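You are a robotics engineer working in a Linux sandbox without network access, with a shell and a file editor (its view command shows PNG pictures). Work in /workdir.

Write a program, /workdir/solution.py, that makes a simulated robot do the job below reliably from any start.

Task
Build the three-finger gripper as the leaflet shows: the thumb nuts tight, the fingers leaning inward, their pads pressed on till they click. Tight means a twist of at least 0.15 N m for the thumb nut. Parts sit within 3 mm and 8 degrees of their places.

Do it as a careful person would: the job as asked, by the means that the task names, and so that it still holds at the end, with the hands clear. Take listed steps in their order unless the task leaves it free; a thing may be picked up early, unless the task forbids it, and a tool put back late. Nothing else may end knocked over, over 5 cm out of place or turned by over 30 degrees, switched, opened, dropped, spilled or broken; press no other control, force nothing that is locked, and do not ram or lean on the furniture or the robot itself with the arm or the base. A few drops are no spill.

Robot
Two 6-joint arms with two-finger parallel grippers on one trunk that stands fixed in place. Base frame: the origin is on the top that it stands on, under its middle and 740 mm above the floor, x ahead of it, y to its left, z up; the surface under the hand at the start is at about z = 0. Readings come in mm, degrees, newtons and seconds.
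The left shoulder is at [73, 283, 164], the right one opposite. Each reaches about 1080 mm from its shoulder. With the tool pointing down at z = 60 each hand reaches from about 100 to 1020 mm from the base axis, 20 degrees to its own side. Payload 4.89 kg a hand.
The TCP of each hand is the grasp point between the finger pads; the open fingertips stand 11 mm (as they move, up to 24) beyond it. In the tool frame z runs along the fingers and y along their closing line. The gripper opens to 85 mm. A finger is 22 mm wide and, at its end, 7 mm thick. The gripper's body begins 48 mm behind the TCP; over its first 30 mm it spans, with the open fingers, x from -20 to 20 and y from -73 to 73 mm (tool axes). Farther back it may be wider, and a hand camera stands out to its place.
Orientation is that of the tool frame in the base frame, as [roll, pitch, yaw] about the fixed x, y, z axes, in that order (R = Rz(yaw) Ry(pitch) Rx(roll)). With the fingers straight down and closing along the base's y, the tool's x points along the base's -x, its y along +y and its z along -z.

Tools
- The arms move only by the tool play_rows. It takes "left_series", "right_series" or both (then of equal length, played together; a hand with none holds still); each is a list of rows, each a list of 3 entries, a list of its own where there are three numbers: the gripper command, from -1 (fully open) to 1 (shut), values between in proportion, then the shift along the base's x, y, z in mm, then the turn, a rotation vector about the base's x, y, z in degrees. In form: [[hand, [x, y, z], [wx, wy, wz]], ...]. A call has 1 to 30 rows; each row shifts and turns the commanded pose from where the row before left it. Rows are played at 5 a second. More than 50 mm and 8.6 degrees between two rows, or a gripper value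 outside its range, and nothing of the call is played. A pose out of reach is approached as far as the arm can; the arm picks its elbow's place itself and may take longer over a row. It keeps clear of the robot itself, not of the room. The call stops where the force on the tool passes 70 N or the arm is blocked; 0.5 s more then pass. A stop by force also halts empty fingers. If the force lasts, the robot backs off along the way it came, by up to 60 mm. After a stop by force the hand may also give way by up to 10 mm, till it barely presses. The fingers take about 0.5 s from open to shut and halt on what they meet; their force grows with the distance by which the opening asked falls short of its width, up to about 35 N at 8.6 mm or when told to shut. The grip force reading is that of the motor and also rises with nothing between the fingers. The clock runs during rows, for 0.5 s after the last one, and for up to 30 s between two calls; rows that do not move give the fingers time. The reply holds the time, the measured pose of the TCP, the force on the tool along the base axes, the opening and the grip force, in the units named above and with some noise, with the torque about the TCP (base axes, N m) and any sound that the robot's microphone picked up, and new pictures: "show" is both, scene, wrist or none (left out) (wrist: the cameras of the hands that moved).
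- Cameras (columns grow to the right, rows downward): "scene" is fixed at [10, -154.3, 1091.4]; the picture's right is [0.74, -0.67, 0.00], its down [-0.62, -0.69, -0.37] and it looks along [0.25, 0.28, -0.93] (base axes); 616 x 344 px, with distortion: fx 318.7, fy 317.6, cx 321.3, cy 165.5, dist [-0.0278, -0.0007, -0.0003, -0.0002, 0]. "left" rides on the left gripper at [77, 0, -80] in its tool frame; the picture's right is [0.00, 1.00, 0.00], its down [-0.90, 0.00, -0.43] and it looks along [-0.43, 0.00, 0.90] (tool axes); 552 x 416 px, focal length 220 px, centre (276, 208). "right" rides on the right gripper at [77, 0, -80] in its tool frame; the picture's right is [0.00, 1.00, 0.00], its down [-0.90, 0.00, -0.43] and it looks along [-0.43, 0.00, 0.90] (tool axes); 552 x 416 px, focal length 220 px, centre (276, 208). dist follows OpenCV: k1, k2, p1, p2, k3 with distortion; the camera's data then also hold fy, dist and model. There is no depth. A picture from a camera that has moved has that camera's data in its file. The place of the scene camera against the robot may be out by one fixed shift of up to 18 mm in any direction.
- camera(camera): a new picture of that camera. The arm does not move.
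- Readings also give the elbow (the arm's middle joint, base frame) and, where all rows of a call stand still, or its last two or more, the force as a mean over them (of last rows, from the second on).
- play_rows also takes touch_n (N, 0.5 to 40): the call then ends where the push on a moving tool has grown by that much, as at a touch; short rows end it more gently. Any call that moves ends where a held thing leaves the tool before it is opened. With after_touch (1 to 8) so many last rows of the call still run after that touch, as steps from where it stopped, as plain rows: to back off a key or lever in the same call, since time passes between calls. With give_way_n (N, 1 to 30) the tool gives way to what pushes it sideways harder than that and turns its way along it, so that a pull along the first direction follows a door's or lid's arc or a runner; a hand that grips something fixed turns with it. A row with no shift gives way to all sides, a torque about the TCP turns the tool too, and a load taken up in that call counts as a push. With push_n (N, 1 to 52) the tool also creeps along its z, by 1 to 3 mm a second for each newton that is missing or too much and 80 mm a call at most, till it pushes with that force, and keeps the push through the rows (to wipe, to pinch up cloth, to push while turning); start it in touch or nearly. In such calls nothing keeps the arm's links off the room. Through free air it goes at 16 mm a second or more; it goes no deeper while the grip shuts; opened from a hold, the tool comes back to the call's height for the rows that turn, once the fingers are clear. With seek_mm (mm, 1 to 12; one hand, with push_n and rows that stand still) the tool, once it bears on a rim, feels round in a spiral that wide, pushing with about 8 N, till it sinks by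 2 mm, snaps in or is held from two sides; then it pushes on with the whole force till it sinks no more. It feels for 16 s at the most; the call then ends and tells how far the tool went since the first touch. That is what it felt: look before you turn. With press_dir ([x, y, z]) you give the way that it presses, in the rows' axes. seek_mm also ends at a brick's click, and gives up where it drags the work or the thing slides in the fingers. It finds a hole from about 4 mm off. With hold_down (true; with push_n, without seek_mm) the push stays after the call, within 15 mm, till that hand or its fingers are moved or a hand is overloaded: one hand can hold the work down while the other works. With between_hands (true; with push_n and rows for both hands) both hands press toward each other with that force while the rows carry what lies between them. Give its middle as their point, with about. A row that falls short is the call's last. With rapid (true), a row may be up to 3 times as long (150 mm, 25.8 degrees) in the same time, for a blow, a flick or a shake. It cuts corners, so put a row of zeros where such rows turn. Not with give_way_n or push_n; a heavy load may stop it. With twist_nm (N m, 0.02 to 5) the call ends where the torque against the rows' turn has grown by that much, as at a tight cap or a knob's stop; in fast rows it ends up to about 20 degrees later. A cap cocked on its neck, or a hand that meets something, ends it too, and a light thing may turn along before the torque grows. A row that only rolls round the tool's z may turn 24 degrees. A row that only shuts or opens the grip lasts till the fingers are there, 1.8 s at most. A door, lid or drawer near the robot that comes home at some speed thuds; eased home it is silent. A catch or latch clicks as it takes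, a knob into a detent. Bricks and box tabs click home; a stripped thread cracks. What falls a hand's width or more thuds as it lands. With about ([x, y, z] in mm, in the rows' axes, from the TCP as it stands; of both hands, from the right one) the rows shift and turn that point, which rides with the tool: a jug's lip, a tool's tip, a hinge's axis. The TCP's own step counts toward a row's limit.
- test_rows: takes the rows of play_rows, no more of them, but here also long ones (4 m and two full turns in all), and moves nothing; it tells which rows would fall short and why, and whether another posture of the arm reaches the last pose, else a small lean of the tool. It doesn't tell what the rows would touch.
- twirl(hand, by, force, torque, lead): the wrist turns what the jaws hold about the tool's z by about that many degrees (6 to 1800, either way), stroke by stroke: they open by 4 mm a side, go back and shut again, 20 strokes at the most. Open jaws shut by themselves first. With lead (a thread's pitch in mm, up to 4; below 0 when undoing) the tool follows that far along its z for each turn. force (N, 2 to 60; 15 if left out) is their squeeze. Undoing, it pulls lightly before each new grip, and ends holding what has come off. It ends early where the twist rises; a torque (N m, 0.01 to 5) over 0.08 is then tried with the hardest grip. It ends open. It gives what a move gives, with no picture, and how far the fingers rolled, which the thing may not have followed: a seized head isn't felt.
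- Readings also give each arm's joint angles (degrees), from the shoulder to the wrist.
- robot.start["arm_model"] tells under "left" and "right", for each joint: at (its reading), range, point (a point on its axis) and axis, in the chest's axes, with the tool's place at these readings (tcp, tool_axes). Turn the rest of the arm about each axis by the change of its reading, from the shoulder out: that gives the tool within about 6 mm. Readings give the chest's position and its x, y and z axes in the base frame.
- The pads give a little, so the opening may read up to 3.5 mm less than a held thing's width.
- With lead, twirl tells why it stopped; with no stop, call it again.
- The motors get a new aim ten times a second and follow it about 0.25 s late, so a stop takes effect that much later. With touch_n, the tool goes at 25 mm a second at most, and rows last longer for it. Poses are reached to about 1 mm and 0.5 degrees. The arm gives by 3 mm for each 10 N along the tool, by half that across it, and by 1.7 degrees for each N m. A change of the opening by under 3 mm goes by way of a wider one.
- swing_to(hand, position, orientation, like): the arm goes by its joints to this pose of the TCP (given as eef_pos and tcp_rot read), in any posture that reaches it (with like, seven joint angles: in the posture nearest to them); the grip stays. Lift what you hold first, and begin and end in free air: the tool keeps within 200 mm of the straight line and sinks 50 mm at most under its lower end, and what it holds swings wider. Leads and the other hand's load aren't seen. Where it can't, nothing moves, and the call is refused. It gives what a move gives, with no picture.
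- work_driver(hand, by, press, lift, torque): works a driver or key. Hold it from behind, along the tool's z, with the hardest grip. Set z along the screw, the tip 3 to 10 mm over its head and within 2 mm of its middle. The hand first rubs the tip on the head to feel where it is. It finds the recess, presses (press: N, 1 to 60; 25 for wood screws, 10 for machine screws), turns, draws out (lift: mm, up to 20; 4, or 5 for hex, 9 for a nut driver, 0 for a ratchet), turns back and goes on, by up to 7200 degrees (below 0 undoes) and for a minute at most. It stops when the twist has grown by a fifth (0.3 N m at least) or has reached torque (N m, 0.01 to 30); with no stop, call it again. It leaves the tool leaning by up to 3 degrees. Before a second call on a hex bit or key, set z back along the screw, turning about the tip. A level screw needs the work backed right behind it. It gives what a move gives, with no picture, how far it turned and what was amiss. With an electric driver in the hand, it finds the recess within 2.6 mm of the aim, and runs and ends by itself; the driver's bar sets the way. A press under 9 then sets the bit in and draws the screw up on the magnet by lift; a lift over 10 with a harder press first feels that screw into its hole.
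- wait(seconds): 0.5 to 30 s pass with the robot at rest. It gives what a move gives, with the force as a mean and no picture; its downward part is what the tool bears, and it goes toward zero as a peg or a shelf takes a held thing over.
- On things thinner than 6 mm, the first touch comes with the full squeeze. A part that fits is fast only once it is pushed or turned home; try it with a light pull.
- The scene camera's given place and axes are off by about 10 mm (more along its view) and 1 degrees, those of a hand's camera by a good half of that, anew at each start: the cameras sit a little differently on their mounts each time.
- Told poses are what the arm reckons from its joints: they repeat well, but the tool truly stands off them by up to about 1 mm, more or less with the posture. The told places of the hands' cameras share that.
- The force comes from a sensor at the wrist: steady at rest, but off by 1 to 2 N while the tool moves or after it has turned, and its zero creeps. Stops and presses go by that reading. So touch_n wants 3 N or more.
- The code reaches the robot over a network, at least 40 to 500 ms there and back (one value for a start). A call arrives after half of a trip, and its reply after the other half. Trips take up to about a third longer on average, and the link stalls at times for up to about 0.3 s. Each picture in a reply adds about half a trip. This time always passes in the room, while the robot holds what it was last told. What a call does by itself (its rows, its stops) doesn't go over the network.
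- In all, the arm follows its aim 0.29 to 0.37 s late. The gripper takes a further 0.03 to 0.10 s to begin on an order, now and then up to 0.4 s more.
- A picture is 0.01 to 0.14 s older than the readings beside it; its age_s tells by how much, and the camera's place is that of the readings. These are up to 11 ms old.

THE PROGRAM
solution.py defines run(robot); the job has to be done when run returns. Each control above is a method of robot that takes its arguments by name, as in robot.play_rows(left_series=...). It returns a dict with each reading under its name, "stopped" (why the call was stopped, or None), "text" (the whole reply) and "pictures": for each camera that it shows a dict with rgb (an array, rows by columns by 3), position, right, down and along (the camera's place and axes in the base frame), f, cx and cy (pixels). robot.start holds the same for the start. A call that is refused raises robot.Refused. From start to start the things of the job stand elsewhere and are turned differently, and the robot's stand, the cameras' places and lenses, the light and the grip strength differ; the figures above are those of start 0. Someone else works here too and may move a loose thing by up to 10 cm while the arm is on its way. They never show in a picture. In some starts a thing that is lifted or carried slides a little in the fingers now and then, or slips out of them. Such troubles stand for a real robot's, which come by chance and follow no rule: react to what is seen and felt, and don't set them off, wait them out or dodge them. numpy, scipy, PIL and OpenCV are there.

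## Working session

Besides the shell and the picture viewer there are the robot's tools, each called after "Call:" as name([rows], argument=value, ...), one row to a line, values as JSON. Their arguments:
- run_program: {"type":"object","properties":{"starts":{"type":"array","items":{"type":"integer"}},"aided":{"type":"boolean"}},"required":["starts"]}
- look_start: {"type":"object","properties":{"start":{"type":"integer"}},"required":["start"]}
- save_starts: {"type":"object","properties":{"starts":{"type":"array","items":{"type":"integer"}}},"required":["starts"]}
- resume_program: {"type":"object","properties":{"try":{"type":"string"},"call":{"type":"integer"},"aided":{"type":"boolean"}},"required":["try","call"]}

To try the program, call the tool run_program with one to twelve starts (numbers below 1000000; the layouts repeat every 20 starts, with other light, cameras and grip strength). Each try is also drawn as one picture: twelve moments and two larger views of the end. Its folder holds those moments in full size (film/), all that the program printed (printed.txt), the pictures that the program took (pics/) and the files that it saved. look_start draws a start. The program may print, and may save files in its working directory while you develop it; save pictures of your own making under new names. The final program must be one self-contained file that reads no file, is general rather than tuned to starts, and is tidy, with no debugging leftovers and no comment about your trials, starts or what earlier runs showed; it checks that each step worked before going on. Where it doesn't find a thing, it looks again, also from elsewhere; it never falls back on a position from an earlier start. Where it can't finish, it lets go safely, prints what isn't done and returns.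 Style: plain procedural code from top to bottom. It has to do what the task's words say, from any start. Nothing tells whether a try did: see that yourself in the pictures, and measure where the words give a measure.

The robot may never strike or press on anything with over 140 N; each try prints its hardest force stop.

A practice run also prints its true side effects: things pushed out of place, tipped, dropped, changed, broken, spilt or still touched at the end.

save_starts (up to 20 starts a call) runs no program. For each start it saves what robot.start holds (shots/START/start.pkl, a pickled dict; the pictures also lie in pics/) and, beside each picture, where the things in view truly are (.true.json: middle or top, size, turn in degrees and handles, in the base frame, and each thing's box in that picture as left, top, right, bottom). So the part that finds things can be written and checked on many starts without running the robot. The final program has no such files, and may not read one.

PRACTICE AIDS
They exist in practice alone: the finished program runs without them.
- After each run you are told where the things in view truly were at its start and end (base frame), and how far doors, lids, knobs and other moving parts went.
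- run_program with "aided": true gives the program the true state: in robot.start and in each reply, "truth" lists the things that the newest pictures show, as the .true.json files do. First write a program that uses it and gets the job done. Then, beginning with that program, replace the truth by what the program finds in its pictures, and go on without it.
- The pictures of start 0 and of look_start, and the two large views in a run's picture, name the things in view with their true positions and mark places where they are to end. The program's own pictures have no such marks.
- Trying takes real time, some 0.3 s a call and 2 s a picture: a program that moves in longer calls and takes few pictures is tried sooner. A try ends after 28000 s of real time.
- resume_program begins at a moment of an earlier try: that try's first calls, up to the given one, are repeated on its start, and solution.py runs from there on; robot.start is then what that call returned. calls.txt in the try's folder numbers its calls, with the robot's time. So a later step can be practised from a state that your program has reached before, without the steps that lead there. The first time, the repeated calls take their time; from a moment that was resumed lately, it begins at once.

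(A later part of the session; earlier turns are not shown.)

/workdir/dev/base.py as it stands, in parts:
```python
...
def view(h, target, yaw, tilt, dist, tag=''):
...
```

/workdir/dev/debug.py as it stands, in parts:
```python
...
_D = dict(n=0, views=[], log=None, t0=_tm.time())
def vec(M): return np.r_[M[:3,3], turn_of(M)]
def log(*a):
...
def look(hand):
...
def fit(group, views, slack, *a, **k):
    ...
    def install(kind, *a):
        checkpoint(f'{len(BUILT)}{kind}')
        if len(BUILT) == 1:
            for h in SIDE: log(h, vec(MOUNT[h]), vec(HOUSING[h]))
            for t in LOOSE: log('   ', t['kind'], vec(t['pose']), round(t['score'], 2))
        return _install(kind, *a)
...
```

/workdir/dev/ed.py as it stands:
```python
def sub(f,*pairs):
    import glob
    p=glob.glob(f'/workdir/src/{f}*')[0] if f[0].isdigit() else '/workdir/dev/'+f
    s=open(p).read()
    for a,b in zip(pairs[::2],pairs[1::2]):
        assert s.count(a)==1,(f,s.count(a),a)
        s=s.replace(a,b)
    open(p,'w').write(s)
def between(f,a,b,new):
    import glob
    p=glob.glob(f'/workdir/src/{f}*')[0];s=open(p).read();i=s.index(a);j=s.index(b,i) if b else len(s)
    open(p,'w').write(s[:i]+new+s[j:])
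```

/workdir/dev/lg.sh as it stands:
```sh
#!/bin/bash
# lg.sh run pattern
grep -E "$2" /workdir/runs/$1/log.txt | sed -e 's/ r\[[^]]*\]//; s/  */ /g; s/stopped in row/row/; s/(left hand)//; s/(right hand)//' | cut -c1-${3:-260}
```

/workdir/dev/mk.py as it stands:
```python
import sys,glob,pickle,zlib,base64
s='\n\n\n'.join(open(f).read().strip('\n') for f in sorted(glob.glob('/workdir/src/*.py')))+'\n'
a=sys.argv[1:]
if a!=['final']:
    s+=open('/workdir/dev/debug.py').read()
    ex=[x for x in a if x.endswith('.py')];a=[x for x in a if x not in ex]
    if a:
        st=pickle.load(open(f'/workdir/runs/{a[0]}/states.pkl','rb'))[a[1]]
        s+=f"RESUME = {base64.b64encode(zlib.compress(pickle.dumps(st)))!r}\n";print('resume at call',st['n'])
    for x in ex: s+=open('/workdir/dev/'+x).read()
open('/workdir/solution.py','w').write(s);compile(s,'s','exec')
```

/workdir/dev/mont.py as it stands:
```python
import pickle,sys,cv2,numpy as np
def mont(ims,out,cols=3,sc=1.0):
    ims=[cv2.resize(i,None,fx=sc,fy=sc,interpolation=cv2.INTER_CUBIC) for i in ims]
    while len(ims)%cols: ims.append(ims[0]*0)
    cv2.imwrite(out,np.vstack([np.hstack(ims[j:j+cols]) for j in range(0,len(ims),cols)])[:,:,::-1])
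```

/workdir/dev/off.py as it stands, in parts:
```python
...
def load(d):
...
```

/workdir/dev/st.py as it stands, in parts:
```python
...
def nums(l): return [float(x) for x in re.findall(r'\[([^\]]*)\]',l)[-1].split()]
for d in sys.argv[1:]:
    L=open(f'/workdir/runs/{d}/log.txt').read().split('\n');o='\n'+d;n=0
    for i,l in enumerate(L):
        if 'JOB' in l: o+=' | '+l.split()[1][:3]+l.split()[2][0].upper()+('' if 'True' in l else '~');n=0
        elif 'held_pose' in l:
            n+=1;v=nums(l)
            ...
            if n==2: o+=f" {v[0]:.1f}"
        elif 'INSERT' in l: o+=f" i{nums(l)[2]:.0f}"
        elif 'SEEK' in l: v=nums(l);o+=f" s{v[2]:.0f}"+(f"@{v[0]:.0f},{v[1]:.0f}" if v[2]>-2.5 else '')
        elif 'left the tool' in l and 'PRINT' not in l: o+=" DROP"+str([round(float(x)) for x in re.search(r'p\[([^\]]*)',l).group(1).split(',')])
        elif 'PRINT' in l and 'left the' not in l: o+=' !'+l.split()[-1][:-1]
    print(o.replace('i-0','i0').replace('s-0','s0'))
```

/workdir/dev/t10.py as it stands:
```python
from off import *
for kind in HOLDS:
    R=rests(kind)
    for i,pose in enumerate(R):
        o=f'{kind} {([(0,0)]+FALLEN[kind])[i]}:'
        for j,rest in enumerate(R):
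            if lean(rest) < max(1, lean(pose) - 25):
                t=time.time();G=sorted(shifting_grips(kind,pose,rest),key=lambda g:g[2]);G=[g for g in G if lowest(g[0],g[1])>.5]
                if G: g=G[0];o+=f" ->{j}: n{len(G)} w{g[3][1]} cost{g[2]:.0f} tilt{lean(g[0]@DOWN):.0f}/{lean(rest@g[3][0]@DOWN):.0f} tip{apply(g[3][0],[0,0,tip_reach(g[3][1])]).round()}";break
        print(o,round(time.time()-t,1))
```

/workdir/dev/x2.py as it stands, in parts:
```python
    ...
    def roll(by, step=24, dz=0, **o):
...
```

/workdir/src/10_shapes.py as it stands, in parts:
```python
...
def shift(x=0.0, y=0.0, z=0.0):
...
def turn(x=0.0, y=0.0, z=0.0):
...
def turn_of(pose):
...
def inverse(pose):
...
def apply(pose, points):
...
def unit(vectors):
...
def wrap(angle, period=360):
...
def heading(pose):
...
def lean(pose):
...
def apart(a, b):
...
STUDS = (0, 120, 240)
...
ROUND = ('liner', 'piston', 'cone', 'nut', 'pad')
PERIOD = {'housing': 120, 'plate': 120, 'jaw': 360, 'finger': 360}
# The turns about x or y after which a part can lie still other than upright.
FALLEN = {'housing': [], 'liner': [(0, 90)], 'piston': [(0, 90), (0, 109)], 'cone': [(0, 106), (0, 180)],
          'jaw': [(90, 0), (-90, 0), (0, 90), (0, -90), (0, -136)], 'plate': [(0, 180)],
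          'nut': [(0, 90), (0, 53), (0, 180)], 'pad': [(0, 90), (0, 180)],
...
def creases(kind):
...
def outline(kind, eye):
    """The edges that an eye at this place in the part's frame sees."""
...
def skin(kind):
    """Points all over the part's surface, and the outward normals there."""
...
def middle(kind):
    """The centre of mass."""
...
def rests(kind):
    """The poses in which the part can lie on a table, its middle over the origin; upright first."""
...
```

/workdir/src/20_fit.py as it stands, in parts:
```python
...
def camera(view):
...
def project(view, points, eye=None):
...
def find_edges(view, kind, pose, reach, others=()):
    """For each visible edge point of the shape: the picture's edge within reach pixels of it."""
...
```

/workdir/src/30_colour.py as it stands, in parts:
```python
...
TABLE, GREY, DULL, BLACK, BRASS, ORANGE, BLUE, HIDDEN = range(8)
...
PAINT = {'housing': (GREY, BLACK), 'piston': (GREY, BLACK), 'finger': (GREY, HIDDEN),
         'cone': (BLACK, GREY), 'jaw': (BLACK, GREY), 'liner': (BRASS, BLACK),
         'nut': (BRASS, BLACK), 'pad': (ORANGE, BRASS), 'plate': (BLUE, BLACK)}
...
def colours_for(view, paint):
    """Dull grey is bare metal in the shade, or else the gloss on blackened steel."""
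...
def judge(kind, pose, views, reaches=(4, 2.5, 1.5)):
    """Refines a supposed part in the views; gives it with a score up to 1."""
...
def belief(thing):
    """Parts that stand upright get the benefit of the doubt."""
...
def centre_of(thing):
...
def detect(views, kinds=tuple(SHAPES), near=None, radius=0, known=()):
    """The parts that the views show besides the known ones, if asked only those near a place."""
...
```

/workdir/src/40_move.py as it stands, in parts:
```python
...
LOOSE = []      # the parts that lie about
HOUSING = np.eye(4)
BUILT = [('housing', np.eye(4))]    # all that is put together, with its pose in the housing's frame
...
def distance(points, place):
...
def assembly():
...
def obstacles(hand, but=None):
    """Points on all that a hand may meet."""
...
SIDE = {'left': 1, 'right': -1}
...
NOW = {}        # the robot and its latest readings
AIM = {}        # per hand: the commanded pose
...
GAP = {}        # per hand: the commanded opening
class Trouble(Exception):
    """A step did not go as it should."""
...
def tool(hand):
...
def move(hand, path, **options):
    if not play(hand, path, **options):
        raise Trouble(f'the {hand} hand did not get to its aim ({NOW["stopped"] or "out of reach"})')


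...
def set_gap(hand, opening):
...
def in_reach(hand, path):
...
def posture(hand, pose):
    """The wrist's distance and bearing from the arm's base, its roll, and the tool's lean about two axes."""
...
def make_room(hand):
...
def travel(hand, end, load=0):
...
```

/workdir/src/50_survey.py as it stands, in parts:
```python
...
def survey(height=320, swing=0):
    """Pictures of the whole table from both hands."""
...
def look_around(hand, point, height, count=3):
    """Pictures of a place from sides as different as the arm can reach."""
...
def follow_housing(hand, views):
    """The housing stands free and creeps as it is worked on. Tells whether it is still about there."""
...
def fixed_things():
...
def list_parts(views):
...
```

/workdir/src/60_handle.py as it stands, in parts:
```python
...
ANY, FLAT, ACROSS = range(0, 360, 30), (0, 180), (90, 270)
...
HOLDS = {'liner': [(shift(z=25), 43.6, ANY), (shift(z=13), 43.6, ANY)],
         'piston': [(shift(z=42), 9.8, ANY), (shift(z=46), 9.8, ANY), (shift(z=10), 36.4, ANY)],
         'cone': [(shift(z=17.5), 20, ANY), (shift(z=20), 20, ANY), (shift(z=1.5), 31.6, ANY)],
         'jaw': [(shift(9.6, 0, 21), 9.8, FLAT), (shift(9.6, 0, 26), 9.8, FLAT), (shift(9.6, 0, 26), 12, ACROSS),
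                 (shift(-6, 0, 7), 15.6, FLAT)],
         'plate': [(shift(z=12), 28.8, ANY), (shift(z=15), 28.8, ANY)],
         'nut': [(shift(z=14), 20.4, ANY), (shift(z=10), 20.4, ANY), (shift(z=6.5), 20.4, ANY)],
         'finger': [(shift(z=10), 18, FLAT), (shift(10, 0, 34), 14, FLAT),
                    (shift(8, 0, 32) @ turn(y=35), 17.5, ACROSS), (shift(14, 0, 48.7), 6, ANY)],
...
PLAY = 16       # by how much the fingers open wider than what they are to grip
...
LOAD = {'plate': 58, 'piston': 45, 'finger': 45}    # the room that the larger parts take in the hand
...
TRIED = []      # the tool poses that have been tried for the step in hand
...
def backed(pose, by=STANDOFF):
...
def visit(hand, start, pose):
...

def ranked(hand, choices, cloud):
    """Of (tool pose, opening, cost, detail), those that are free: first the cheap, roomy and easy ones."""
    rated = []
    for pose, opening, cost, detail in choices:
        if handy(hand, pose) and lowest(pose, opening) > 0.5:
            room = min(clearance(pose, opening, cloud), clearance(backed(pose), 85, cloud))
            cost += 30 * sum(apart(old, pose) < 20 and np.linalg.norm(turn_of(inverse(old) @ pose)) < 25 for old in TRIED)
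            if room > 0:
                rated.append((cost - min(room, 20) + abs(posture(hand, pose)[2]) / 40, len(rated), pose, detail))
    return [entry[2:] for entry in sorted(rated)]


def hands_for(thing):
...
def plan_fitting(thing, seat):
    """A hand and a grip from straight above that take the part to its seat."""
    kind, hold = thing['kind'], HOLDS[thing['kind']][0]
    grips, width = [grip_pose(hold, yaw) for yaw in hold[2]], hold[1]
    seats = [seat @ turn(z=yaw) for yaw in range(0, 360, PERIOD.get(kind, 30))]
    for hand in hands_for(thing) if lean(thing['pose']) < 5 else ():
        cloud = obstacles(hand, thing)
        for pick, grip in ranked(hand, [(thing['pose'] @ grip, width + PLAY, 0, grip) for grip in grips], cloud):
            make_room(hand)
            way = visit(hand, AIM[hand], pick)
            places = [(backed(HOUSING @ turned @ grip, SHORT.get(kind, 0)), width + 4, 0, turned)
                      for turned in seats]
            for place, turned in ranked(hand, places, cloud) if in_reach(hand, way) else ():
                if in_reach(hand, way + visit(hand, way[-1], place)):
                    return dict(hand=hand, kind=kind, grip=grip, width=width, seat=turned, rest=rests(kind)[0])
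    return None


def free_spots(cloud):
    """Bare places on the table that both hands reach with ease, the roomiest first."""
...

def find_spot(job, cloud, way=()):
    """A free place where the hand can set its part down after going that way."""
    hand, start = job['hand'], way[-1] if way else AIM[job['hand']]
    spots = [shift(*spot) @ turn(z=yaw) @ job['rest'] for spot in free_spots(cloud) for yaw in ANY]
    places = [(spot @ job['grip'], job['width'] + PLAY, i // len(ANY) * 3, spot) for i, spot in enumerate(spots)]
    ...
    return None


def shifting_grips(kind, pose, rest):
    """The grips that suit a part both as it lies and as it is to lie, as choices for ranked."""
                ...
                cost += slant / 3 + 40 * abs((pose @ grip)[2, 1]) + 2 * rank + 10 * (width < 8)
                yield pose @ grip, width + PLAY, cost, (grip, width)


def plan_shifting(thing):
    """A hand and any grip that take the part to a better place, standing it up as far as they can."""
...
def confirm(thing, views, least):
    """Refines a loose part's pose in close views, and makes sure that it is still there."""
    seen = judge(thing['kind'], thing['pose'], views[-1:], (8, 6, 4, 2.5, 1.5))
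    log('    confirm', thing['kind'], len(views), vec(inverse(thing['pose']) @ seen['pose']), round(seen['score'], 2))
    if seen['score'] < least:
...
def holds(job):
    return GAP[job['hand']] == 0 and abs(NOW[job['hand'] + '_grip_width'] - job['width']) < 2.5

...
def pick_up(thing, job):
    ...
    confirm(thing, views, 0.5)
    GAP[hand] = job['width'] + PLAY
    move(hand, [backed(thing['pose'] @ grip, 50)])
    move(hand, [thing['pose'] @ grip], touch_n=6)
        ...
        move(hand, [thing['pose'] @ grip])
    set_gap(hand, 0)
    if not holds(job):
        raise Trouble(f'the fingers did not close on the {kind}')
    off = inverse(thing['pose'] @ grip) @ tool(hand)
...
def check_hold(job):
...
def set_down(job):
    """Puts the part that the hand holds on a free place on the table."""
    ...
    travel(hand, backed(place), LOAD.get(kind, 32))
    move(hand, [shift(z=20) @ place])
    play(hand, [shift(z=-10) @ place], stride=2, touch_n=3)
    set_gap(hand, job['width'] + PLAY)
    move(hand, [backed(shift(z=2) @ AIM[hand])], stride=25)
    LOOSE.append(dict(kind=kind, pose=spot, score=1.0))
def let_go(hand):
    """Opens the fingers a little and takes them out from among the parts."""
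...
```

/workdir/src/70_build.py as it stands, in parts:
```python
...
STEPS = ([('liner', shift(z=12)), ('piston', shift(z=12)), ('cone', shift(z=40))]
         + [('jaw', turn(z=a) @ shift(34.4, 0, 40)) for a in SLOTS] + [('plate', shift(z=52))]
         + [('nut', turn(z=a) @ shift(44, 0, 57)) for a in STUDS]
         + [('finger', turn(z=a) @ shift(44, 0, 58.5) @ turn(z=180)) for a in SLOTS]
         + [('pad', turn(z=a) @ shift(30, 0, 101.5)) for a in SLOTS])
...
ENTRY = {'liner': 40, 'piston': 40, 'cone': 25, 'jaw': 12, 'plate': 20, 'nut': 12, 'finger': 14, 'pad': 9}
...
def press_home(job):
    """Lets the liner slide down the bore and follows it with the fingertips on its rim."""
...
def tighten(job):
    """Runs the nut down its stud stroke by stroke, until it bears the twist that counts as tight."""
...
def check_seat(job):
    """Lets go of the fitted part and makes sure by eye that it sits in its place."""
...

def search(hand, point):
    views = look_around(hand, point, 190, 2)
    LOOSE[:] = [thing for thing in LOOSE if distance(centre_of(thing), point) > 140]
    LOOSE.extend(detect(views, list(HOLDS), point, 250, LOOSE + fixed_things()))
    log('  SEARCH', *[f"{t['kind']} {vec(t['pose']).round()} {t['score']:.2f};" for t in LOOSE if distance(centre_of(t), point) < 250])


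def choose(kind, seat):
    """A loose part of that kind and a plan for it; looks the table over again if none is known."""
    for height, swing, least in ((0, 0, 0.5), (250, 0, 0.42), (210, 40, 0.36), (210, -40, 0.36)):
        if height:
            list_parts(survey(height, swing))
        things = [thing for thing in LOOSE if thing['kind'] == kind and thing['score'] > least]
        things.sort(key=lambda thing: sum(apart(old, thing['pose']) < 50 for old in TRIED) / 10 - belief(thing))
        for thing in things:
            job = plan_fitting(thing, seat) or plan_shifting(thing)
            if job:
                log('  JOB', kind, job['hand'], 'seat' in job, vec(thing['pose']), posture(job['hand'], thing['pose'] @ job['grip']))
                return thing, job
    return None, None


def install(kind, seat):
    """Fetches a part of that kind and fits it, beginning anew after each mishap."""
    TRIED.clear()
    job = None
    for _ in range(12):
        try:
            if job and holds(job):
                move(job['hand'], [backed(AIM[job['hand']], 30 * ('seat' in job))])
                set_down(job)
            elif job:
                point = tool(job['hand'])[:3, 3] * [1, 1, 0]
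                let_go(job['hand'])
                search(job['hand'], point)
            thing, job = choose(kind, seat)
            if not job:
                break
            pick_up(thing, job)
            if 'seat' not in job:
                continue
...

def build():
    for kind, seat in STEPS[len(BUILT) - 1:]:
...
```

```bash
cd /workdir/dev && cat > ../src/55_stray.py <<'E'
# ---------------------------------------------------------------- finding a part that fell on the work

@functools.cache
def aspects(kind):
    """Directions all round the part, and for each its outline about its middle."""
    eyes = unit(np.random.default_rng(0).normal(size=(300, 3)))
    edges = [outline(kind, middle(kind) + 180 * eye) - [*middle(kind), 0, 0, 0] for eye in eyes]
    return eyes, np.array([edge[np.linspace(0, len(edge) - 1, 48).astype(int)] for edge in edges])


def stray_signs(view, kind):
    """Maps of the edges in eight directions, and of the part's colour, that the work does not explain."""
    parts = assembly()
    on_edge, in_colour = np.zeros((2, *view['free'].shape), np.uint8)
    for i, (other, pose) in enumerate(parts):
        match = find_edges(view, other, pose, 1.5, parts[:i] + parts[i + 1:])
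        for x, y in match['found'] if match else ():
            cv2.circle(on_edge, (round(x), round(y)), 2, 1, -1)
        for x, y in project(view, apply(pose, skin(other)[0])) if PAINT[other][0] == PAINT[kind][0] else ():
            cv2.circle(in_colour, (round(x), round(y)), 3, 1, -1)
    slope = np.stack(np.gradient(view['tone'], axis=(1, 0)), -1)
    angles = np.arange(8) * np.pi / 8
    across = np.linalg.norm(slope @ [-np.sin(angles), np.cos(angles)], axis=2)
    steepest = across.max(2, keepdims=True) + 1e-6
    edges = np.clip((steepest - 2) / 5, 0, 1) * (across / steepest) ** 6 * (1 - 0.7 * on_edge[..., None])
    edges = cv2.GaussianBlur(cv2.dilate(edges, np.ones((3, 3))), (0, 0), 1.5)
    colour = (colours_for(view, PAINT[kind][0]) == PAINT[kind][0]) * (1 - 0.5 * in_colour)
    signs = np.dstack([edges - 0.4 * np.roll(edges, 4, axis=2), colour]).astype(np.float32)
    signs[view['free'] == 0] = 0.2
    return signs


def stray_match(kind, turns, centres, view, signs):
    """For many supposed poses at once: how well the view's signs bear each out, up to 1."""
    eyes, outlines = aspects(kind)
    edge = outlines[(np.einsum('nij,ni->nj', turns, camera(view)[:3, 3] - centres) @ eyes.T).argmax(1)]
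    body = skin(kind)[0][::len(skin(kind)[0]) // 23] - middle(kind)
    pixels, ahead, spots = [project(view, points @ turns.transpose(0, 2, 1) + centres[:, None])
                            for points in (edge[..., :3], edge[..., :3] + edge[..., 3:], body)]
    direction = np.arctan2(*(ahead - pixels).T[::-1]) * 8 / np.pi
    shares = []
    for places, layer in ((pixels, direction.round().astype(int) % 8), (spots, 8)):
        columns, rows = np.clip(places.round(), 0, np.subtract(signs.shape[1::-1], 1)).astype(int).T
        shares.append(signs[rows, columns, layer].mean(0))
    return np.average(shares, axis=0, weights=(1, 0.3 if PAINT[kind][0] == GREY else 1))


def resting_height(kind, turns, centres):
    """How high the part's middle comes when it is lowered onto the work in each of these poses."""
    relief = np.zeros((160, 160))
    work = np.vstack([apply(pose, skin(other)[0]) for other, pose in assembly()])
    body = (skin(kind)[0][::len(skin(kind)[0]) // 97] - middle(kind)) @ turns.transpose(0, 2, 1)
    under, over = [tuple(np.clip((points - HOUSING[:3, 3]).T[:2] / 2.5 + 80, 0, 159).astype(int))
                   for points in (work, body + centres[:, None])]
    np.maximum.at(relief, under, work[:, 2])
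    return (ndimage.grey_closing(relief, 2)[over] - body.T[2]).max(0) + 1.5


def stray_guesses(kind, seat, views, signs):
    """The likeliest poses on and beside the work: many are drawn by lot, and the best are bettered."""
    lot, count = np.random.default_rng(0), 40000
    lying = Rotation.from_matrix(np.array(rests(kind))[lot.integers(len(rests(kind)), size=count), :3, :3])
    tipped = Rotation.from_rotvec(lot.normal(size=(count, 3)) * lot.choice([0, 0.3, 1], (count, 1)))
    turns = (Rotation.from_rotvec(np.outer(lot.uniform(0, 2 * np.pi, count), [0, 0, 1])) * tipped * lying).as_matrix()
    centres = HOUSING[:3, 3] + lot.normal(size=(count, 3)) * 38
    centres[:, 2] = resting_height(kind, turns, centres)
    turns[:50], centres[:50] = seat[:3, :3], apply(seat, middle(kind)) + np.outer(range(50), [0, 0, 1])
    for keep, spread in ((200, 4), (200, 3), (100, 3), (100, 2), (50, 2), (50, 1), (12, 0)):
        match = sum(stray_match(kind, turns, centres, *evidence) for evidence in zip(views, signs)).reshape(-1, 50)
        best = (match.argmax(1) + 50 * np.arange(len(match)))[np.argsort(-match.max(1))[:keep]]
        change = lot.normal(size=(50 * keep, 6)) * spread * (np.arange(50 * keep) % 50)[:, None] ** 0.5 / 7
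        turns = Rotation.from_rotvec(0.07 * change[:, 3:]).as_matrix() @ turns[best.repeat(50)]
        centres = centres[best.repeat(50)] + change[:, :3]
    return [shift(*centre) @ turn(*turn_of(axes)) @ shift(*-middle(kind))
            for axes, centre in zip(turns[::50], centres[::50])]


def find_stray(kind, seat, views):
    """The part of that kind that the views show lying anyhow on or against the work."""
    signs, things = [stray_signs(view, kind) for view in views], []
    for pose in stray_guesses(kind, seat, views, signs):
        motion, share = fit([(kind, pose)], views, (2, 2, 2, 6, 6, 6 * (kind not in ROUND)), (4, 2.5, 1.5),
                            frame=pose @ shift(*middle(kind)), others=assembly())
        pose = motion @ pose
        if kind in ROUND:
            pose = pose @ turn(z=math.degrees(math.atan2(-pose[2, 1], -pose[2, 0])))
        match = np.mean([stray_match(kind, pose[None, :3, :3], apply(pose, middle(kind))[None], *evidence)
                         for evidence in zip(views, signs)])
        things.append(dict(kind=kind, pose=pose, score=math.sqrt(share) * match, astray=True))
    return max(things, key=lambda thing: thing['score'])
E
cat > /tmp/e.py <<'E'
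import sys;sys.path.insert(0,'/workdir/dev')
from ed import *
sub('10',"'plate': [(0, 180)]","'plate': [(0, -50), (0, 180)]","# The turns about x or y after which a part can lie still other than upright.","# The turns about x or y after which a part can lie or lean other than upright.")
sub('60',"""         'plate': [(shift(z=12), 28.8, ANY), (shift(z=15), 28.8, ANY)],
""","""         'plate': [(shift(z=12), 28.8, ANY), (shift(z=15), 28.8, ANY)]
         + [(turn(z=a) @ shift(44, 0, 2.5), 21, FLAT) for a in STUDS],
""","def ranked(hand, choices, cloud):","def ranked(hand, choices, cloud, least=0):","            if room > 0:","            if room > least:",
"return dict(hand=hand, kind=kind, grip=grip, width=width, seat=turned, rest=rests(kind)[0])",
"return dict(hand=hand, kind=kind, grip=grip, width=width, opening=width + PLAY,\n                                rest=rests(kind)[0], seat=turned)",
"for hand in hands_for(thing) if lean(thing['pose']) < 5 else ():","for hand in hands_for(thing) if lean(thing['pose']) < 5 and 'astray' not in thing else ():",
"def shifting_grips(kind, pose, rest):","def shifting_grips(kind, pose, rest, play=PLAY):",
"yield pose @ grip, width + PLAY, cost, (grip, width)","yield pose @ grip, width + play, cost, dict(kind=kind, grip=grip, width=width, opening=width + play, rest=rest)")
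s=open('/workdir/src/60_handle.py').read()
i,j=s.index('def find_spot'),s.index('def shifting_grips');open('/workdir/src/60_handle.py','w').write(s[:i]+s[j:])
between('60','def plan_shifting','# -----','''def better_rests(kind, pose, by=25):
    return [rest for rest in sorted(rests(kind), key=lean) if lean(rest) < max(1, lean(pose) - by)]


def find_spot(job, cloud, way=()):
    """A free place where the hand can set its part down after going that way, and take it up again."""
    hand, kind, rest = job['hand'], job['kind'], job['rest']
    spots = [shift(*spot) @ turn(z=yaw) @ rest for spot in free_spots(cloud) for yaw in ANY]
    places = [(spot @ job['grip'], job['opening'], i // len(ANY) * 3, spot) for i, spot in enumerate(spots)]
    onward = [choice for better in better_rests(kind, rest) if lean(rest) > 1
              for choice in shifting_grips(kind, rest, better)]
    for place, spot in ranked(hand, places, cloud):
        regrips = [(spot @ inverse(rest) @ pose, *more) for pose, *more in onward]
        if onward and not any(ranked(side, regrips, cloud, 15) for side in SIDE):
            continue
        if in_reach(hand, [*way, *visit(hand, way[-1] if way else AIM[hand], place)]):
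            return spot
    return None


def plan_shifting(thing):
    """A hand and any grip that take the part to a better place, standing it up as far as they can."""
    kind, pose = thing['kind'], thing['pose']
    for play, least in ((PLAY, 0), (6, 0), (6, -4)):
        for rest in better_rests(kind, pose, -35):
            choices = list(shifting_grips(kind, pose, rest, play))
            for hand in hands_for(thing):
                cloud = obstacles(hand, thing)
                for pick, job in ranked(hand, choices, cloud, least):
                    make_room(hand)
                    job, way = dict(job, hand=hand), visit(hand, AIM[hand], pick)
                    if in_reach(hand, way) and find_spot(job, cloud, way) is not None:
                        return job
    return None


''')
sub('60','''    seen = judge(thing['kind'], thing['pose'], views[-1:], (8, 6, 4, 2.5, 1.5))
''','''    if 'astray' in thing:
        motion, share = fit([(thing['kind'], thing['pose'])], views[-1:], (2, 2, 0, 0, 0, 0), others=assembly())
        log('    confirm stray', round(share, 2))
        if share < least - 0.1:
            raise Trouble(f'the {thing["kind"]} is not where it was')
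        thing['pose'] = motion @ thing['pose']
        return
    seen = judge(thing['kind'], thing['pose'], views[-1:], (8, 6, 4, 2.5, 1.5))
''',"""    return GAP[job['hand']] == 0 and abs(NOW[job['hand'] + '_grip_width'] - job['width']) < 2.5""",
"""    return GAP[job['hand']] == 0 and NOW[job['hand'] + '_grip_width'] > 3""",
"    GAP[hand] = job['width'] + PLAY\n","    GAP[hand] = job['opening']\n",
"""    set_gap(hand, 0)
    if not holds(job):
        raise""","""    if abs(set_gap(hand, 0) - job['width']) > 3:
        set_gap(hand, job['opening'])
        raise""",
"""    move(hand, [shift(z=20) @ place])
    play(hand, [shift(z=-10) @ place], stride=2, touch_n=3)
    set_gap(hand, job['width'] + PLAY)
""","""    if play(hand, [shift(z=15) @ place], touch_n=6):
        play(hand, [shift(z=-10) @ place], stride=2, touch_n=3)
    check_hold(job)
    set_gap(hand, job['opening'])
""")
between('70','def search','def build','''def search(hand, point):
    """Looks anew at what lies about a place on the table."""
    views = look_around(hand, point, 190, 2)
    LOOSE[:] = [thing for thing in LOOSE if distance(centre_of(thing), point) > 140 or not views]
    LOOSE.extend(detect(views, list(HOLDS), point, 250, LOOSE + fixed_things()))
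    log('  SEARCH', *[f"{t['kind']} {vec(t['pose']).round()} {t['score']:.2f};" for t in LOOSE if distance(centre_of(t), point) < 250])


def at_hand(kind):
    return [thing for thing in LOOSE if thing['kind'] == kind and thing['score'] > 0.5]


def missing(kind):
    return len(at_hand(kind)) < sum(other == kind for other, _ in STEPS[len(BUILT) - 1:])


def search_work(kind, seat):
    """Looks for a part on the work; tells whether it has fallen right into its seat."""
    hand = hands_for(dict(pose=HOUSING))[0]
    top = max(apply(pose, creases(other)[:, :3])[:, 2].max() for other, pose in BUILT)
    views = look_around(hand, HOUSING[:3, 3], max(140, top + 45))
    if not views or not follow_housing(hand, views):
        return False
    seat = HOUSING @ seat
    thing = find_stray(kind, seat, views)
    off = inverse(seat) @ thing['pose']
    log('  STRAY', kind, [v['id'] for v in views], vec(inverse(HOUSING) @ thing['pose']).round(), round(thing['score'], 2))
    if thing['score'] < 0.5:
        return False
    if np.linalg.norm(off[:3, 3]) < 2.5 and lean(off) < 6 and abs(wrap(heading(off), PERIOD.get(kind, 1))) < 6:
        return True
    LOOSE.append(thing)
    return False


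def look_further(kind):
    """Looks the table over ever more closely for parts of a kind, pausing after each look."""
    checked = []
    for height, swing in ((0, 0), (250, 0), (210, 40), (210, -40)):
        if height:
            list_parts(survey(height, swing))
        yield
        for thing in sorted(LOOSE, key=belief, reverse=True):
            if (thing['score'] < 0.55 and PAINT[thing['kind']][0] == PAINT[kind][0]
                    and all(distance(centre_of(thing), place) > 80 for place in checked)):
                checked.append(centre_of(thing))
                search(hands_for(thing)[0], centre_of(thing))
                yield


def choose(kind, seat):
    """A loose part of that kind and a plan for it; one that lies on the work comes first."""
    for _ in look_further(kind):
        for thing in sorted(at_hand(kind), key=lambda thing: -belief(thing) - ('astray' in thing)
                            + sum(apart(old, thing['pose']) < 50 for old in TRIED) / 10):
            job = plan_fitting(thing, seat) or plan_shifting(thing)
            if job:
                log('  JOB', kind, job['hand'], 'seat' in job, vec(thing['pose']).round(), posture(job['hand'], thing['pose'] @ job['grip']).round(), 'lean', round(lean(thing['pose'])), round(lean(job['rest'])), 'w', job['width'], job['opening'])
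                return thing, job
    return None, None


def recover(job, seat):
    """Frees the hand and finds out where the part now is; tells whether that is its seat."""
    hand, kind = job['hand'], job['kind']
    if holds(job):
        move(hand, [backed(AIM[hand], 30 * ('seat' in job))])
        set_down(job)
        return False
    point = tool(hand)[:3, 3] * [1, 1, 0]
    let_go(hand)
    search(hand, point)
    return missing(kind) and distance(point, HOUSING[:3, 3]) < 220 and search_work(kind, seat)


def install(kind, seat):
    """Fetches a part of that kind and fits it, beginning anew after each mishap."""
    TRIED.clear()
    job = None
    for _ in range(20):
        try:
            if job and recover(job, seat):
                return
            thing, job = choose(kind, seat)
            if not job:
                break
            pick_up(thing, job)
            if 'seat' not in job:
                continue
            insert(job)
            if kind == 'liner':
                press_home(job)
            elif kind == 'nut':
                tighten(job)
            check_seat(job)
            return
        except Trouble as trouble:
            print(f'Trying again: {trouble}.')
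    raise Trouble(f'no {kind} could be fitted')


''')
sub('70',"        install(kind, seat)\n","        install(kind, seat)\n        BUILT.append((kind, seat))\n")
sub('40',"""raise Trouble(f'the {hand} hand did not get to its aim ({NOW["stopped"] or "out of reach"})')""",
"""raise Trouble((NOW['stopped'] or f'the {hand} hand did not get to its aim').split(';')[0])""")
E
python3 /tmp/e.py; python3 t10.py | grep plate; cat > x4.py <<'E'
# practice only: lets each part fall over the work once
_insert = insert
_DROP = dict(done=set(), rng=None)
def insert(job):
    if len(BUILT) in _DROP['done']: return _insert(job)
    _DROP['done'].add(len(BUILT))
    if _DROP['rng'] is None: _DROP['rng'] = np.random.default_rng(int(abs(HOUSING[0, 3]) * 1000))
    hand, kind = job['hand'], job['kind']
    p = backed(HOUSING @ job['seat'] @ job['grip'], ENTRY[kind] + 40)
    p = shift(*apply(turn(z=_DROP['rng'].uniform(0, 360)), [_DROP['rng'].uniform(0, 35), 0, 0])) @ p
    travel(hand, p, LOAD.get(kind, 32))
    set_gap(hand, job['width'] + 8)
    log('  LETFALL', kind)
    raise Trouble('fall')
E
cat >> debug.py <<'E'
def print(*a, _p=print, **k):
    if 'file' not in k and str(a[0]).startswith('Trying'): log('PRINT', *a)
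    else: _p(*a, **k)
_find_stray = find_stray
def find_stray(kind, seat, views):
    t = _find_stray(kind, seat, views)
    for v in views:
        _D['views'][v['id']]['fits'].append([(kind, t['pose'])])
        _D['views'][v['id']]['stray'] = dict(kind=kind, seat=seat, ids=[w['id'] for w in views], H=HOUSING.copy(), B=list(BUILT), truth=NOW.get('truth'))
    return t
E
python3 - <<'E'
import re
p='/workdir/dev/st.py';s=open(p).read()
i,j=s.index("        elif 'held_pose' in l:"),s.index("        elif 'INSERT'")
s=s[:i]+'''        elif 'HAND' in l:
            v=nums(l)
            if 'pick_up' in l:
                if abs(v[0])>1.5 or abs(v[5])>3 or float(l.split()[-1])<.5: o+=f" p{v[0]:.1f},{v[5]:.0f}/{l.split()[-1]}"
            elif v[2] or v[4]: o+=f" ({v[0]:.1f},{v[2]:.1f},{v[4]:.0f})"
            else:
                n+=1
                if n==1 and abs(v[0])>.6: o+=f" h{v[0]:.1f}"
        elif 'STRAY' in l: o+=f" STRAY{re.findall(r'[0-9]+',l)[0]}/{l.split()[-1]}"
        elif 'PRESS' in l: o+=f" P{nums(l)[2]:.0f}"
        elif 'Traceback' in l: o+=' CRASH'
        elif 'SEATED' in l and float(l.split()[-1])<.55: o+=' seat'+l.split()[-1]
'''+s[j:]
s=s.replace("""('' if 'True' in l else '~')""","""('' if 'True' in l else '~'+('' if ' lean 0 0' in l else '>'.join(l.split('lean')[1].split()[:2])))""").replace(".replace('i-0','i0').replace('s-0','s0')",".replace('i-0','i0').replace('s-0','s0').replace(' i0','').replace(' | ','|')")
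s=s.replace("""+(f"@{v[0]:.0f},{v[1]:.0f}" if v[2]>-2.5 else '')""","").replace("for d in sys.argv[1:]:","for d in [g.split('/')[-1] for a in sys.argv[1:] for g in sorted(glob.glob('/workdir/runs/'+a+('' if 'start' in a else '*')))]:")
open(p,'w').write(s)
E
grep -n "follow_housing(hand\|fixed_things\|def assembly" ../src/*.py | cut -c1-120; python3 mk.py
```

```text
../src/40_move.py:21:def assembly():
../src/50_survey.py:60:    yield from sorted(detect(own, ['plate', 'liner', 'cone', 'piston'], known=fixed_things()), ke
../src/50_survey.py:78:def follow_housing(hand, views):
../src/50_survey.py:107:def fixed_things():
../src/50_survey.py:112:    LOOSE[:] = detect(views, [kind for kind in SHAPES if kind != 'housing'], known=fixed_things(
../src/60_handle.py:284:                if follow_housing(hand, [look(hand)]) and play(hand, [start], touch_n=6):
../src/70_build.py:21:    if not follow_housing(hand, views[-1:]):
../src/70_build.py:138:        if not follow_housing(hand, views):
../src/70_build.py:152:    LOOSE.extend(detect(views, list(HOLDS), point, 250, LOOSE + fixed_things()))
../src/70_build.py:169:    if not views or not follow_housing(hand, views):Traceback (most recent call last):
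  File "/workdir/dev/t10.py", line 9, in <module>
    if G: g=G[0];o+=f" ->{j}: n{len(G)} w{g[3][1]} cost{g[2]:.0f} tilt{lean(g[0]@DOWN):.0f}/{lean(rest@g[3][0]@DOWN):.0f} tip{apply(g[3][0],[0,0,tip_reach(g[3][1])]).round()}";break
                                          ~~~~^^^
KeyError: 1
```

```bash
cd /workdir/dev && sed -i 's/follow_housing(hand, /follow_housing(/' ../src/*.py && sed -i "s/g\[3\]\[1\]/g[3]['width']/g; s/g\[3\]\[0\]/g[3]['grip']/g" t10.py && python3 t10.py | grep plate; python3 mk.py
```

```text
plate (0, 0): ->0: n192 w28.8 cost0 tilt0/0 tip[0. 0. 7.] 0.3
plate (0, -50): ->0: n332 w28.8 cost10 tilt25/25 tip[-2.  0. 10.] 0.7
plate (0, 180): ->1: n1 w21 cost26 tilt65/65 tip[39.  0.  5.] 0.1
```

Call:
run_program(starts=[0,8,13,18], aided=true)

```text
start 0: the program ran to its end; ended at 122 s after 74 calls; force stops 0; side effects: none; picture: runs/020_start0/film.png
truly, at the start (base frame, mm): gripper housing middle [265.0, -2.0, 35.0], turned 138.0 degrees; cylinder liner middle [303.0, 157.0, 14.0], turned -131.0 degrees; piston middle [282.0, 289.0, 26.0], turned -153.0 degrees; wedge cone middle [200.0, 358.0, 12.0], turned 100.0 degrees; cover plate middle [301.0, -177.0, 10.0], turned 80.0 degrees; sliding jaw middle [133.0, 138.0, 16.0], turned 176.0 degrees; gripper finger middle [344.0, 255.0, 26.0], turned -86.0 degrees; sliding jaw middle [152.0, 286.0, 16.0], turned 62.0 degrees; gripper finger middle [101.0, 0.0, 26.0], turned 41.0 degrees; sliding jaw middle [374.0, 150.0, 16.0], turned 98.0 degrees; gripper finger middle [78.0, 256.0, 26.0], turned -122.0 degrees; thumb nut middle [418.0, -86.0, 9.0], turned 128.0 degrees; finger pad middle [167.0, -139.0, 10.0], turned -147.0 degrees; thumb nut middle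 [338.0, -370.0, 9.0], turned -53.0 degrees; finger pad middle [388.0, -278.0, 10.0], turned 141.0 degrees; thumb nut middle [392.0, -219.0, 9.0], turned -122.0 degrees
truly, at the end (base frame, mm): gripper housing middle [265.0, -2.0, 35.0], turned 138.0 degrees; cylinder liner middle [303.0, 157.0, 14.0], turned -131.0 degrees; piston middle [282.0, 289.0, 26.0], turned -153.0 degrees; wedge cone middle [200.0, 358.0, 12.0], turned 100.0 degrees; cover plate middle [301.0, -177.0, 10.0], turned 80.0 degrees; sliding jaw middle [133.0, 138.0, 16.0], turned 176.0 degrees; gripper finger middle [344.0, 255.0, 26.0], turned -86.0 degrees; sliding jaw middle [152.0, 286.0, 16.0], turned 62.0 degrees; gripper finger middle [101.0, 0.0, 26.0], turned 41.0 degrees; sliding jaw middle [374.0, 150.0, 16.0], turned 98.0 degrees; gripper finger middle [78.0, 256.0, 26.0], turned -122.0 degrees; thumb nut middle [418.0, -86.0, 9.0], turned 128.0 degrees; finger pad middle [167.0, -139.0, 10.0], turned -147.0 degrees; thumb nut middle [338.0, -370.0, 9.0], turned -53.0 degrees; finger pad middle [388.0, -278.0, 10.0], turned 141.0 degrees; thumb nut middle [392.0, -219.0, 9.0], turned -122.0 degrees
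         ~~~~~~~^^^
IndexError: only integers, slices (`:`), ellipsis (`...`), numpy.newaxis (`None`) and integer or boolean arrays are valid indices

start 8: the program ran to its end; ended at 121 s after 71 calls; force stops 0; side effects: none; picture: runs/020_start8/film.png
truly, at the start (base frame, mm): gripper housing middle [397.0, -52.0, 35.0], turned -154.0 degrees; cylinder liner middle [192.0, 167.0, 14.0], turned -151.0 degrees; piston middle [206.0, 34.0, 26.0], turned 11.0 degrees; wedge cone middle [186.0, -106.0, 12.0], turned 175.0 degrees; cover plate middle [495.0, -431.0, 10.0], turned 162.0 degrees; gripper finger middle [318.0, 237.0, 26.0], turned 99.0 degrees; sliding jaw middle [337.0, 125.0, 16.0], turned -113.0 degrees; gripper finger middle [403.0, 169.0, 26.0], turned 4.0 degrees; sliding jaw middle [517.0, 360.0, 16.0], turned -40.0 degrees; gripper finger middle [263.0, 170.0, 26.0], turned -81.0 degrees; thumb nut middle [282.0, -219.0, 9.0], turned 84.0 degrees; finger pad middle [528.0, -57.0, 10.0], turned -160.0 degrees; thumb nut middle [373.0, -191.0, 9.0], turned 149.0 degrees; finger pad middle [557.0, -200.0, 10.0], turned 172.0 degrees; finger pad middle [608.0, -212.0, 10.0], turned -2.0 degrees; parts bin middle [668.0, 520.0, 63.0], turned -90.0 degrees
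truly, at the end (base frame, mm): gripper housing middle [397.0, -52.0, 35.0], turned -154.0 degrees; cylinder liner middle [192.0, 167.0, 14.0], turned -151.0 degrees; piston middle [206.0, 34.0, 26.0], turned 11.0 degrees; cover plate middle [495.0, -431.0, 10.0], turned 162.0 degrees; sliding jaw middle [161.0, 305.0, 16.0], turned 89.0 degrees; gripper finger middle [318.0, 237.0, 26.0], turned 99.0 degrees; sliding jaw middle [337.0, 125.0, 16.0], turned -113.0 degrees; gripper finger middle [403.0, 169.0, 26.0], turned 4.0 degrees; sliding jaw middle [517.0, 360.0, 16.0], turned -40.0 degrees; gripper finger middle [263.0, 170.0, 26.0], turned -81.0 degrees; thumb nut middle [282.0, -219.0, 9.0], turned 84.0 degrees; finger pad middle [528.0, -57.0, 10.0], turned -160.0 degrees; thumb nut middle [373.0, -191.0, 9.0], turned 149.0 degrees; finger pad middle [557.0, -200.0, 10.0], turned 172.0 degrees; finger pad middle [608.0, -212.0, 10.0], turned -2.0 degrees; leaflet middle [666.0, 66.0, 133.0], turned -90.0 degrees
         ~~~~~~~^^^
IndexError: only integers, slices (`:`), ellipsis (`...`), numpy.newaxis (`None`) and integer or boolean arrays are valid indices

start 13: the program ran to its end; ended at 314 s after 209 calls; force stops 0; side effects: none; picture: runs/020_start13/film.png
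truly, at the start (base frame, mm): cylinder liner middle [248.0, 299.0, 14.0], turned 151.0 degrees; piston middle [471.0, 88.0, 26.0], turned -149.0 degrees; wedge cone middle [179.0, 12.0, 12.0], turned -170.0 degrees; cover plate middle [409.0, -260.0, 10.0], turned -11.0 degrees; sliding jaw middle [384.0, 174.0, 16.0], turned 107.0 degrees; gripper finger middle [318.0, 363.0, 26.0], turned -10.0 degrees; sliding jaw middle [306.0, -2.0, 16.0], turned 111.0 degrees; gripper finger middle [190.0, 89.0, 26.0], turned 135.0 degrees; sliding jaw middle [360.0, 96.0, 16.0], turned -176.0 degrees; gripper finger middle [401.0, 445.0, 26.0], turned 28.0 degrees; thumb nut middle [474.0, -407.0, 9.0], turned 25.0 degrees; finger pad middle [397.0, 13.0, 10.0], turned 180.0 degrees; thumb nut middle [410.0, 96.0, 9.0], turned -127.0 degrees; finger pad middle [460.0, -124.0, 10.0], turned -123.0 degrees; thumb nut middle [110.0, -169.0, 9.0], turned 81.0 degrees; finger pad middle [317.0, -311.0, 10.0], turned -107.0 degrees
truly, at the end (base frame, mm): gripper housing middle [368.0, -451.0, 35.0], turned 178.0 degrees; piston middle [471.0, 88.0, 26.0], turned -149.0 degrees; wedge cone middle [179.0, 12.0, 12.0], turned -170.0 degrees; cover plate middle [409.0, -260.0, 10.0], turned -11.0 degrees; sliding jaw middle [384.0, 174.0, 16.0], turned 107.0 degrees; sliding jaw middle [306.0, -2.0, 16.0], turned 111.0 degrees; gripper finger middle [190.0, 89.0, 26.0], turned 135.0 degrees; sliding jaw middle [360.0, 96.0, 16.0], turned -176.0 degrees; thumb nut middle [474.0, -407.0, 9.0], turned 25.0 degrees; finger pad middle [397.0, 13.0, 10.0], turned 180.0 degrees; thumb nut middle [410.0, 96.0, 9.0], turned -127.0 degrees; finger pad middle [460.0, -124.0, 10.0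], turned -123.0 degrees; thumb nut middle [110.0, -169.0, 9.0], turned 81.0 degrees; finger pad middle [317.0, -311.0, 10.0], turned -107.0 degrees; leaflet middle [647.0, 15.0, 133.0], turned -91.0 degrees; magnifying glass middle [688.0, -520.0, 9.0], turned -70.0 degrees
         ~~~~~~~^^^
IndexError: only integers, slices (`:`), ellipsis (`...`), numpy.newaxis (`None`) and integer or boolean arrays are valid indices

start 18: the program ran to its end; ended at 312 s after 147 calls; force stops 0; side effects: none; picture: runs/020_start18/film.png
truly, at the start (base frame, mm): cylinder liner middle [252.0, 1.0, 14.0], turned 171.0 degrees; piston middle [426.0, -14.0, 26.0], turned -27.0 degrees; wedge cone middle [211.0, 150.0, 12.0], turned 87.0 degrees; cover plate middle [439.0, -387.0, 10.0], turned 69.0 degrees; sliding jaw middle [346.0, 82.0, 16.0], turned 135.0 degrees; gripper finger middle [447.0, 146.0, 26.0], turned 26.0 degrees; sliding jaw middle [362.0, 268.0, 16.0], turned 83.0 degrees; gripper finger middle [423.0, 255.0, 26.0], turned 30.0 degrees; sliding jaw middle [501.0, 124.0, 16.0], turned 109.0 degrees; gripper finger middle [244.0, 203.0, 26.0], turned -58.0 degrees; thumb nut middle [480.0, -272.0, 9.0], turned 17.0 degrees; finger pad middle [337.0, -165.0, 10.0], turned -17.0 degrees; thumb nut middle [288.0, -123.0, 9.0], turned 156.0 degrees; finger pad middle [377.0, -91.0, 10.0], turned -172.0 degrees; magnifying glass middle [638.0, -570.0, 9.0], turned -70.0 degrees; leaflet middle [637.0, -69.0, 133.0], turned -91.0 degrees
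truly, at the end (base frame, mm): gripper housing middle [189.0, -96.0, 35.0], turned 0.0 degrees; cylinder liner middle [252.0, 1.0, 14.0], turned 171.0 degrees; piston middle [426.0, -14.0, 26.0], turned -27.0 degrees; wedge cone middle [211.0, 150.0, 12.0], turned 87.0 degrees; cover plate middle [439.0, -387.0, 10.0], turned 69.0 degrees; sliding jaw middle [346.0, 82.0, 16.0], turned 135.0 degrees; gripper finger middle [447.0, 146.0, 26.0], turned 26.0 degrees; sliding jaw middle [362.0, 268.0, 16.0], turned 83.0 degrees; gripper finger middle [423.0, 255.0, 26.0], turned 30.0 degrees; sliding jaw middle [501.0, 124.0, 16.0], turned 109.0 degrees; gripper finger middle [244.0, 203.0, 26.0], turned -58.0 degrees; thumb nut middle [480.0, -272.0, 9.0], turned 17.0 degrees; finger pad middle [337.0, -165.0, 10.0], turned -17.0 degrees; thumb nut middle [168.0, -274.0, 9.0], turned -76.0 degrees; finger pad middle [212.0, -195.0, 10.0], turned -164.0 degrees; thumb nut middle [288.0, -123.0, 9.0], turned 156.0 degrees
         ~~~~~~~^^^
IndexError: only integers, slices (`:`), ellipsis (`...`), numpy.newaxis (`None`) and integer or boolean arrays are valid indices
```

```bash
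cd /workdir/dev && sed -i 's/vec(HOUSING\[h\])/vec(HOUSING)/' debug.py && cat >> off.py <<'E'
class _Fake:
    class Refused(Exception): pass
    def test_rows(s,**k): return dict(text='every row is in reach')
def log(*a): print(*a)
def state(d,tag):
    st=pickle.load(open(f'/workdir/runs/{d}/states.pkl','rb'))[tag]
    for k in ('LOOSE','BUILT','STRANGE','BARE','HOUSING'): globals()[k][:]=st[k]
    for k in ('NOW','AIM','GAP','MOUNT'): globals()[k].update(st[k])
    NOW['robot']=_Fake()
def make_room(hand): pass
E
cat > names.py <<'E'
import symtable,builtins,sys
s=open('/workdir/solution.py').read();t=symtable.symtable(s,'s','exec');G={x.get_name() for x in t.get_symbols() if x.is_assigned() or x.is_imported()};used={x.get_name() for x in t.get_symbols() if x.is_referenced()}
def go(t):
    for c in t.get_children():
        inner=set()
        def free(c):
            for k in c.get_children(): inner.update(x.get_name() for x in k.get_symbols());free(k)
        free(c)
        for x in c.get_symbols():
            n=x.get_name()
            if x.is_global():
                used.add(n)
                if n not in G and not hasattr(builtins,n): print('undefined',c.get_name(),n)
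            elif x.is_local() and not x.is_referenced() and n not in inner and n[0] not in '_.': print('unused',c.get_name(),n)
        go(c)
go(t);print('unused globals',[g for g in G-used if g[0]!='_'])
E
python3 mk.py; python3 names.py; cat > t11.py <<'E'
from off import *
for d in sys.argv[1:]:
    state(d,'1liner');o=d+str(HOUSING[:2,3].round())
    for kind,seat in STEPS:
        t0=time.time();T=at_hand(kind)
        if not T: o+=f' {kind}:none';continue
        job=plan_fitting(T[0],seat) or plan_shifting(T[0])
        o+=f" {kind[:3]}:"+(job['hand'][0]+('' if 'seat' in job else f"~{job['opening']-job['width']:.0f}") if job else 'NOPLAN')+f'{time.time()-t0:.0f}'
        LOOSE[:]=[t for t in LOOSE if t is not T[0]];BUILT.append((kind,seat))
    print(o)
E
python3 t11.py 020_start{0,8,13,18}; grep -E 'calibrate|PRINT' ../runs/020_start13/log.txt | cut -c1-150
```

```text
unused skin step
unused in_sight side
unused in_sight inner
unused in_sight outer
unused in_sight z0
unused in_sight z1
unused fit others
unused fit moved
unused misses change
unused identify x
unused identify y
unused identify bar
unused obstacles but
unused obstacles parked_arm
unused look_around point
unused look_around height
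unused look_around cloud
unused look_around rise
unused look_around ahead
unused landmarks hand
unused find_housing_again x
unused find_housing_again y
unused aspects kind
unused plan_fitting seat
unused shifting_grips tilts
unused better_rests pose
unused better_rests by
unused draw_housing_out bore
unused rolled by
unused rolled start
unused at_hand kind
unused globals []
020_start0[276. -15.] lin:l0 pis:l0 con:l~161 jaw:l0 jaw:l~160 jaw:l0 pla:r0 nut:r0 nut:r0 nut:r0 fin:r0 fin:l0 fin:l~161 pad:r0 pad:l0 pad:r0
020_start8[413. -46.] lin:l0 pis:l0 con:r0 jaw:l~160 jaw:l0 jaw:l0 pla:r0 nut:r0 nut:r0 nut:r0 fin:l0 fin:l0 fin:l0 pad:r0 pad:r0 pad:r0
020_start13[ 385. -454.] lin:r0 pis:r0 con:r0 jaw:r0 jaw:r0 jaw:r0 pla:r0 nut:r0 nut:r0 nut:r0 fin:r0 fin:l~161 fin:l~161 pad:r0 pad:r0 pad:r0
020_start18[173. -94.] lin:l0 pis:r0 con:l0 jaw:l0 jaw:l0 jaw:l0 pla:r0 nut:r0 nut:r~161 nut:r0 fin:l0 fin:l0 fin:l0 pad:r0 pad:r0 pad:r0
    fit calibrate plate 1 [14, 15, 16] [-2.24  1.72  0.    0.    0.    0.05] 0.87
    fit calibrate plate 1 [21, 22, 23] [-5.26  5.11  0.    0.    0.   -0.21] 0.87
    fit calibrate housing 1 [35, 36, 37] [-0.25 -0.25  0.    0.    0.   -0.14] 0.84
    fit calibrate plate 1 [38, 39, 40] [-0.05 -0.15  0.    0.    0.   -0.23] 0.88
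PRINT          ~~~~~~~^^^
```

```bash
cd /workdir/dev && sed -i "/elif x.is_local/d" names.py; ./lg.sh 020_start13 'pic 1[0-3] |touch|fit foll|pic 24' 200; ./lg.sh 020_start13 'test' 130 | head -8; python3 vw.py 300 4 020_start13:6:full :10:full :11:full :12:full :13:full :24:full :35:full :36:full
```

```text
 #41 pic 10 right
 #44 pic 11 right
 #51 pic 12 right
 #54 pic 13 right
 #119 pic 24 right
 fit follow_housing housing 1 [24] [-4.6 0.39 0. 0. 0. -0.46] 0.76
 #120 t=183.7 play right 3 {'touch_n': 6} p[226.3, -357.6, 54.7] F[0.0, 0.0, 0.8] T[0.01, -0.03, 0.01] w0.0 f23.1
 #121 t=190.5 play right 30 {'touch_n': 35} p[354.4, -431.9, 56.3] F[-5.0, 2.2, 4.7] T[-0.05, 0.03, -0.02] w0.0 f22.6
 #122 t=193.8 play right 13 {'touch_n': 35} p[391.3, -453.8, 54.8] F[0.2, -1.0, 0.0] T[0.14, 0.01, -0.04] w0.0 f22.7
 #74 test left left hand would fall short: row 7, 8 (row 7: the arm would meet the other arm; short by 10.0 mm and 2.0 degrees; an
 #85 test left left hand would fall short: row 2, 3 (row 2: the arm would meet the other arm; short by 33.0 mm and 20.0 degrees; a
 #115 test right right hand would fall short: row 5 (row 5: the arm would meet the robot's body; short by 35.0 mm and 0.0 degrees;
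 #175 test left left hand would fall short: row 7 (row 7: joint 3 at its end (1 is at the shoulder); short by 46.0 mm and 0.0 degr
 #179 test left left hand would fall short: row 7 (row 7: joint 3 at its end (1 is at the shoulder); short by 87.0 mm and 1.0 degr
 #180 test left left hand would fall short: row 7 (row 7: joint 3 at its end (1 is at the shoulder); short by 56.0 mm and 0.0 degr
 #181 test left left hand would fall short: row 7 (row 7: joint 3 at its end (1 is at the shoulder); short by 49.0 mm and 1.0 degr
 #182 test left left hand would fall short: row 7 (row 7: joint 3 at its end (1 is at the shoulder); short by 75.0 mm and 0.0 degr
```

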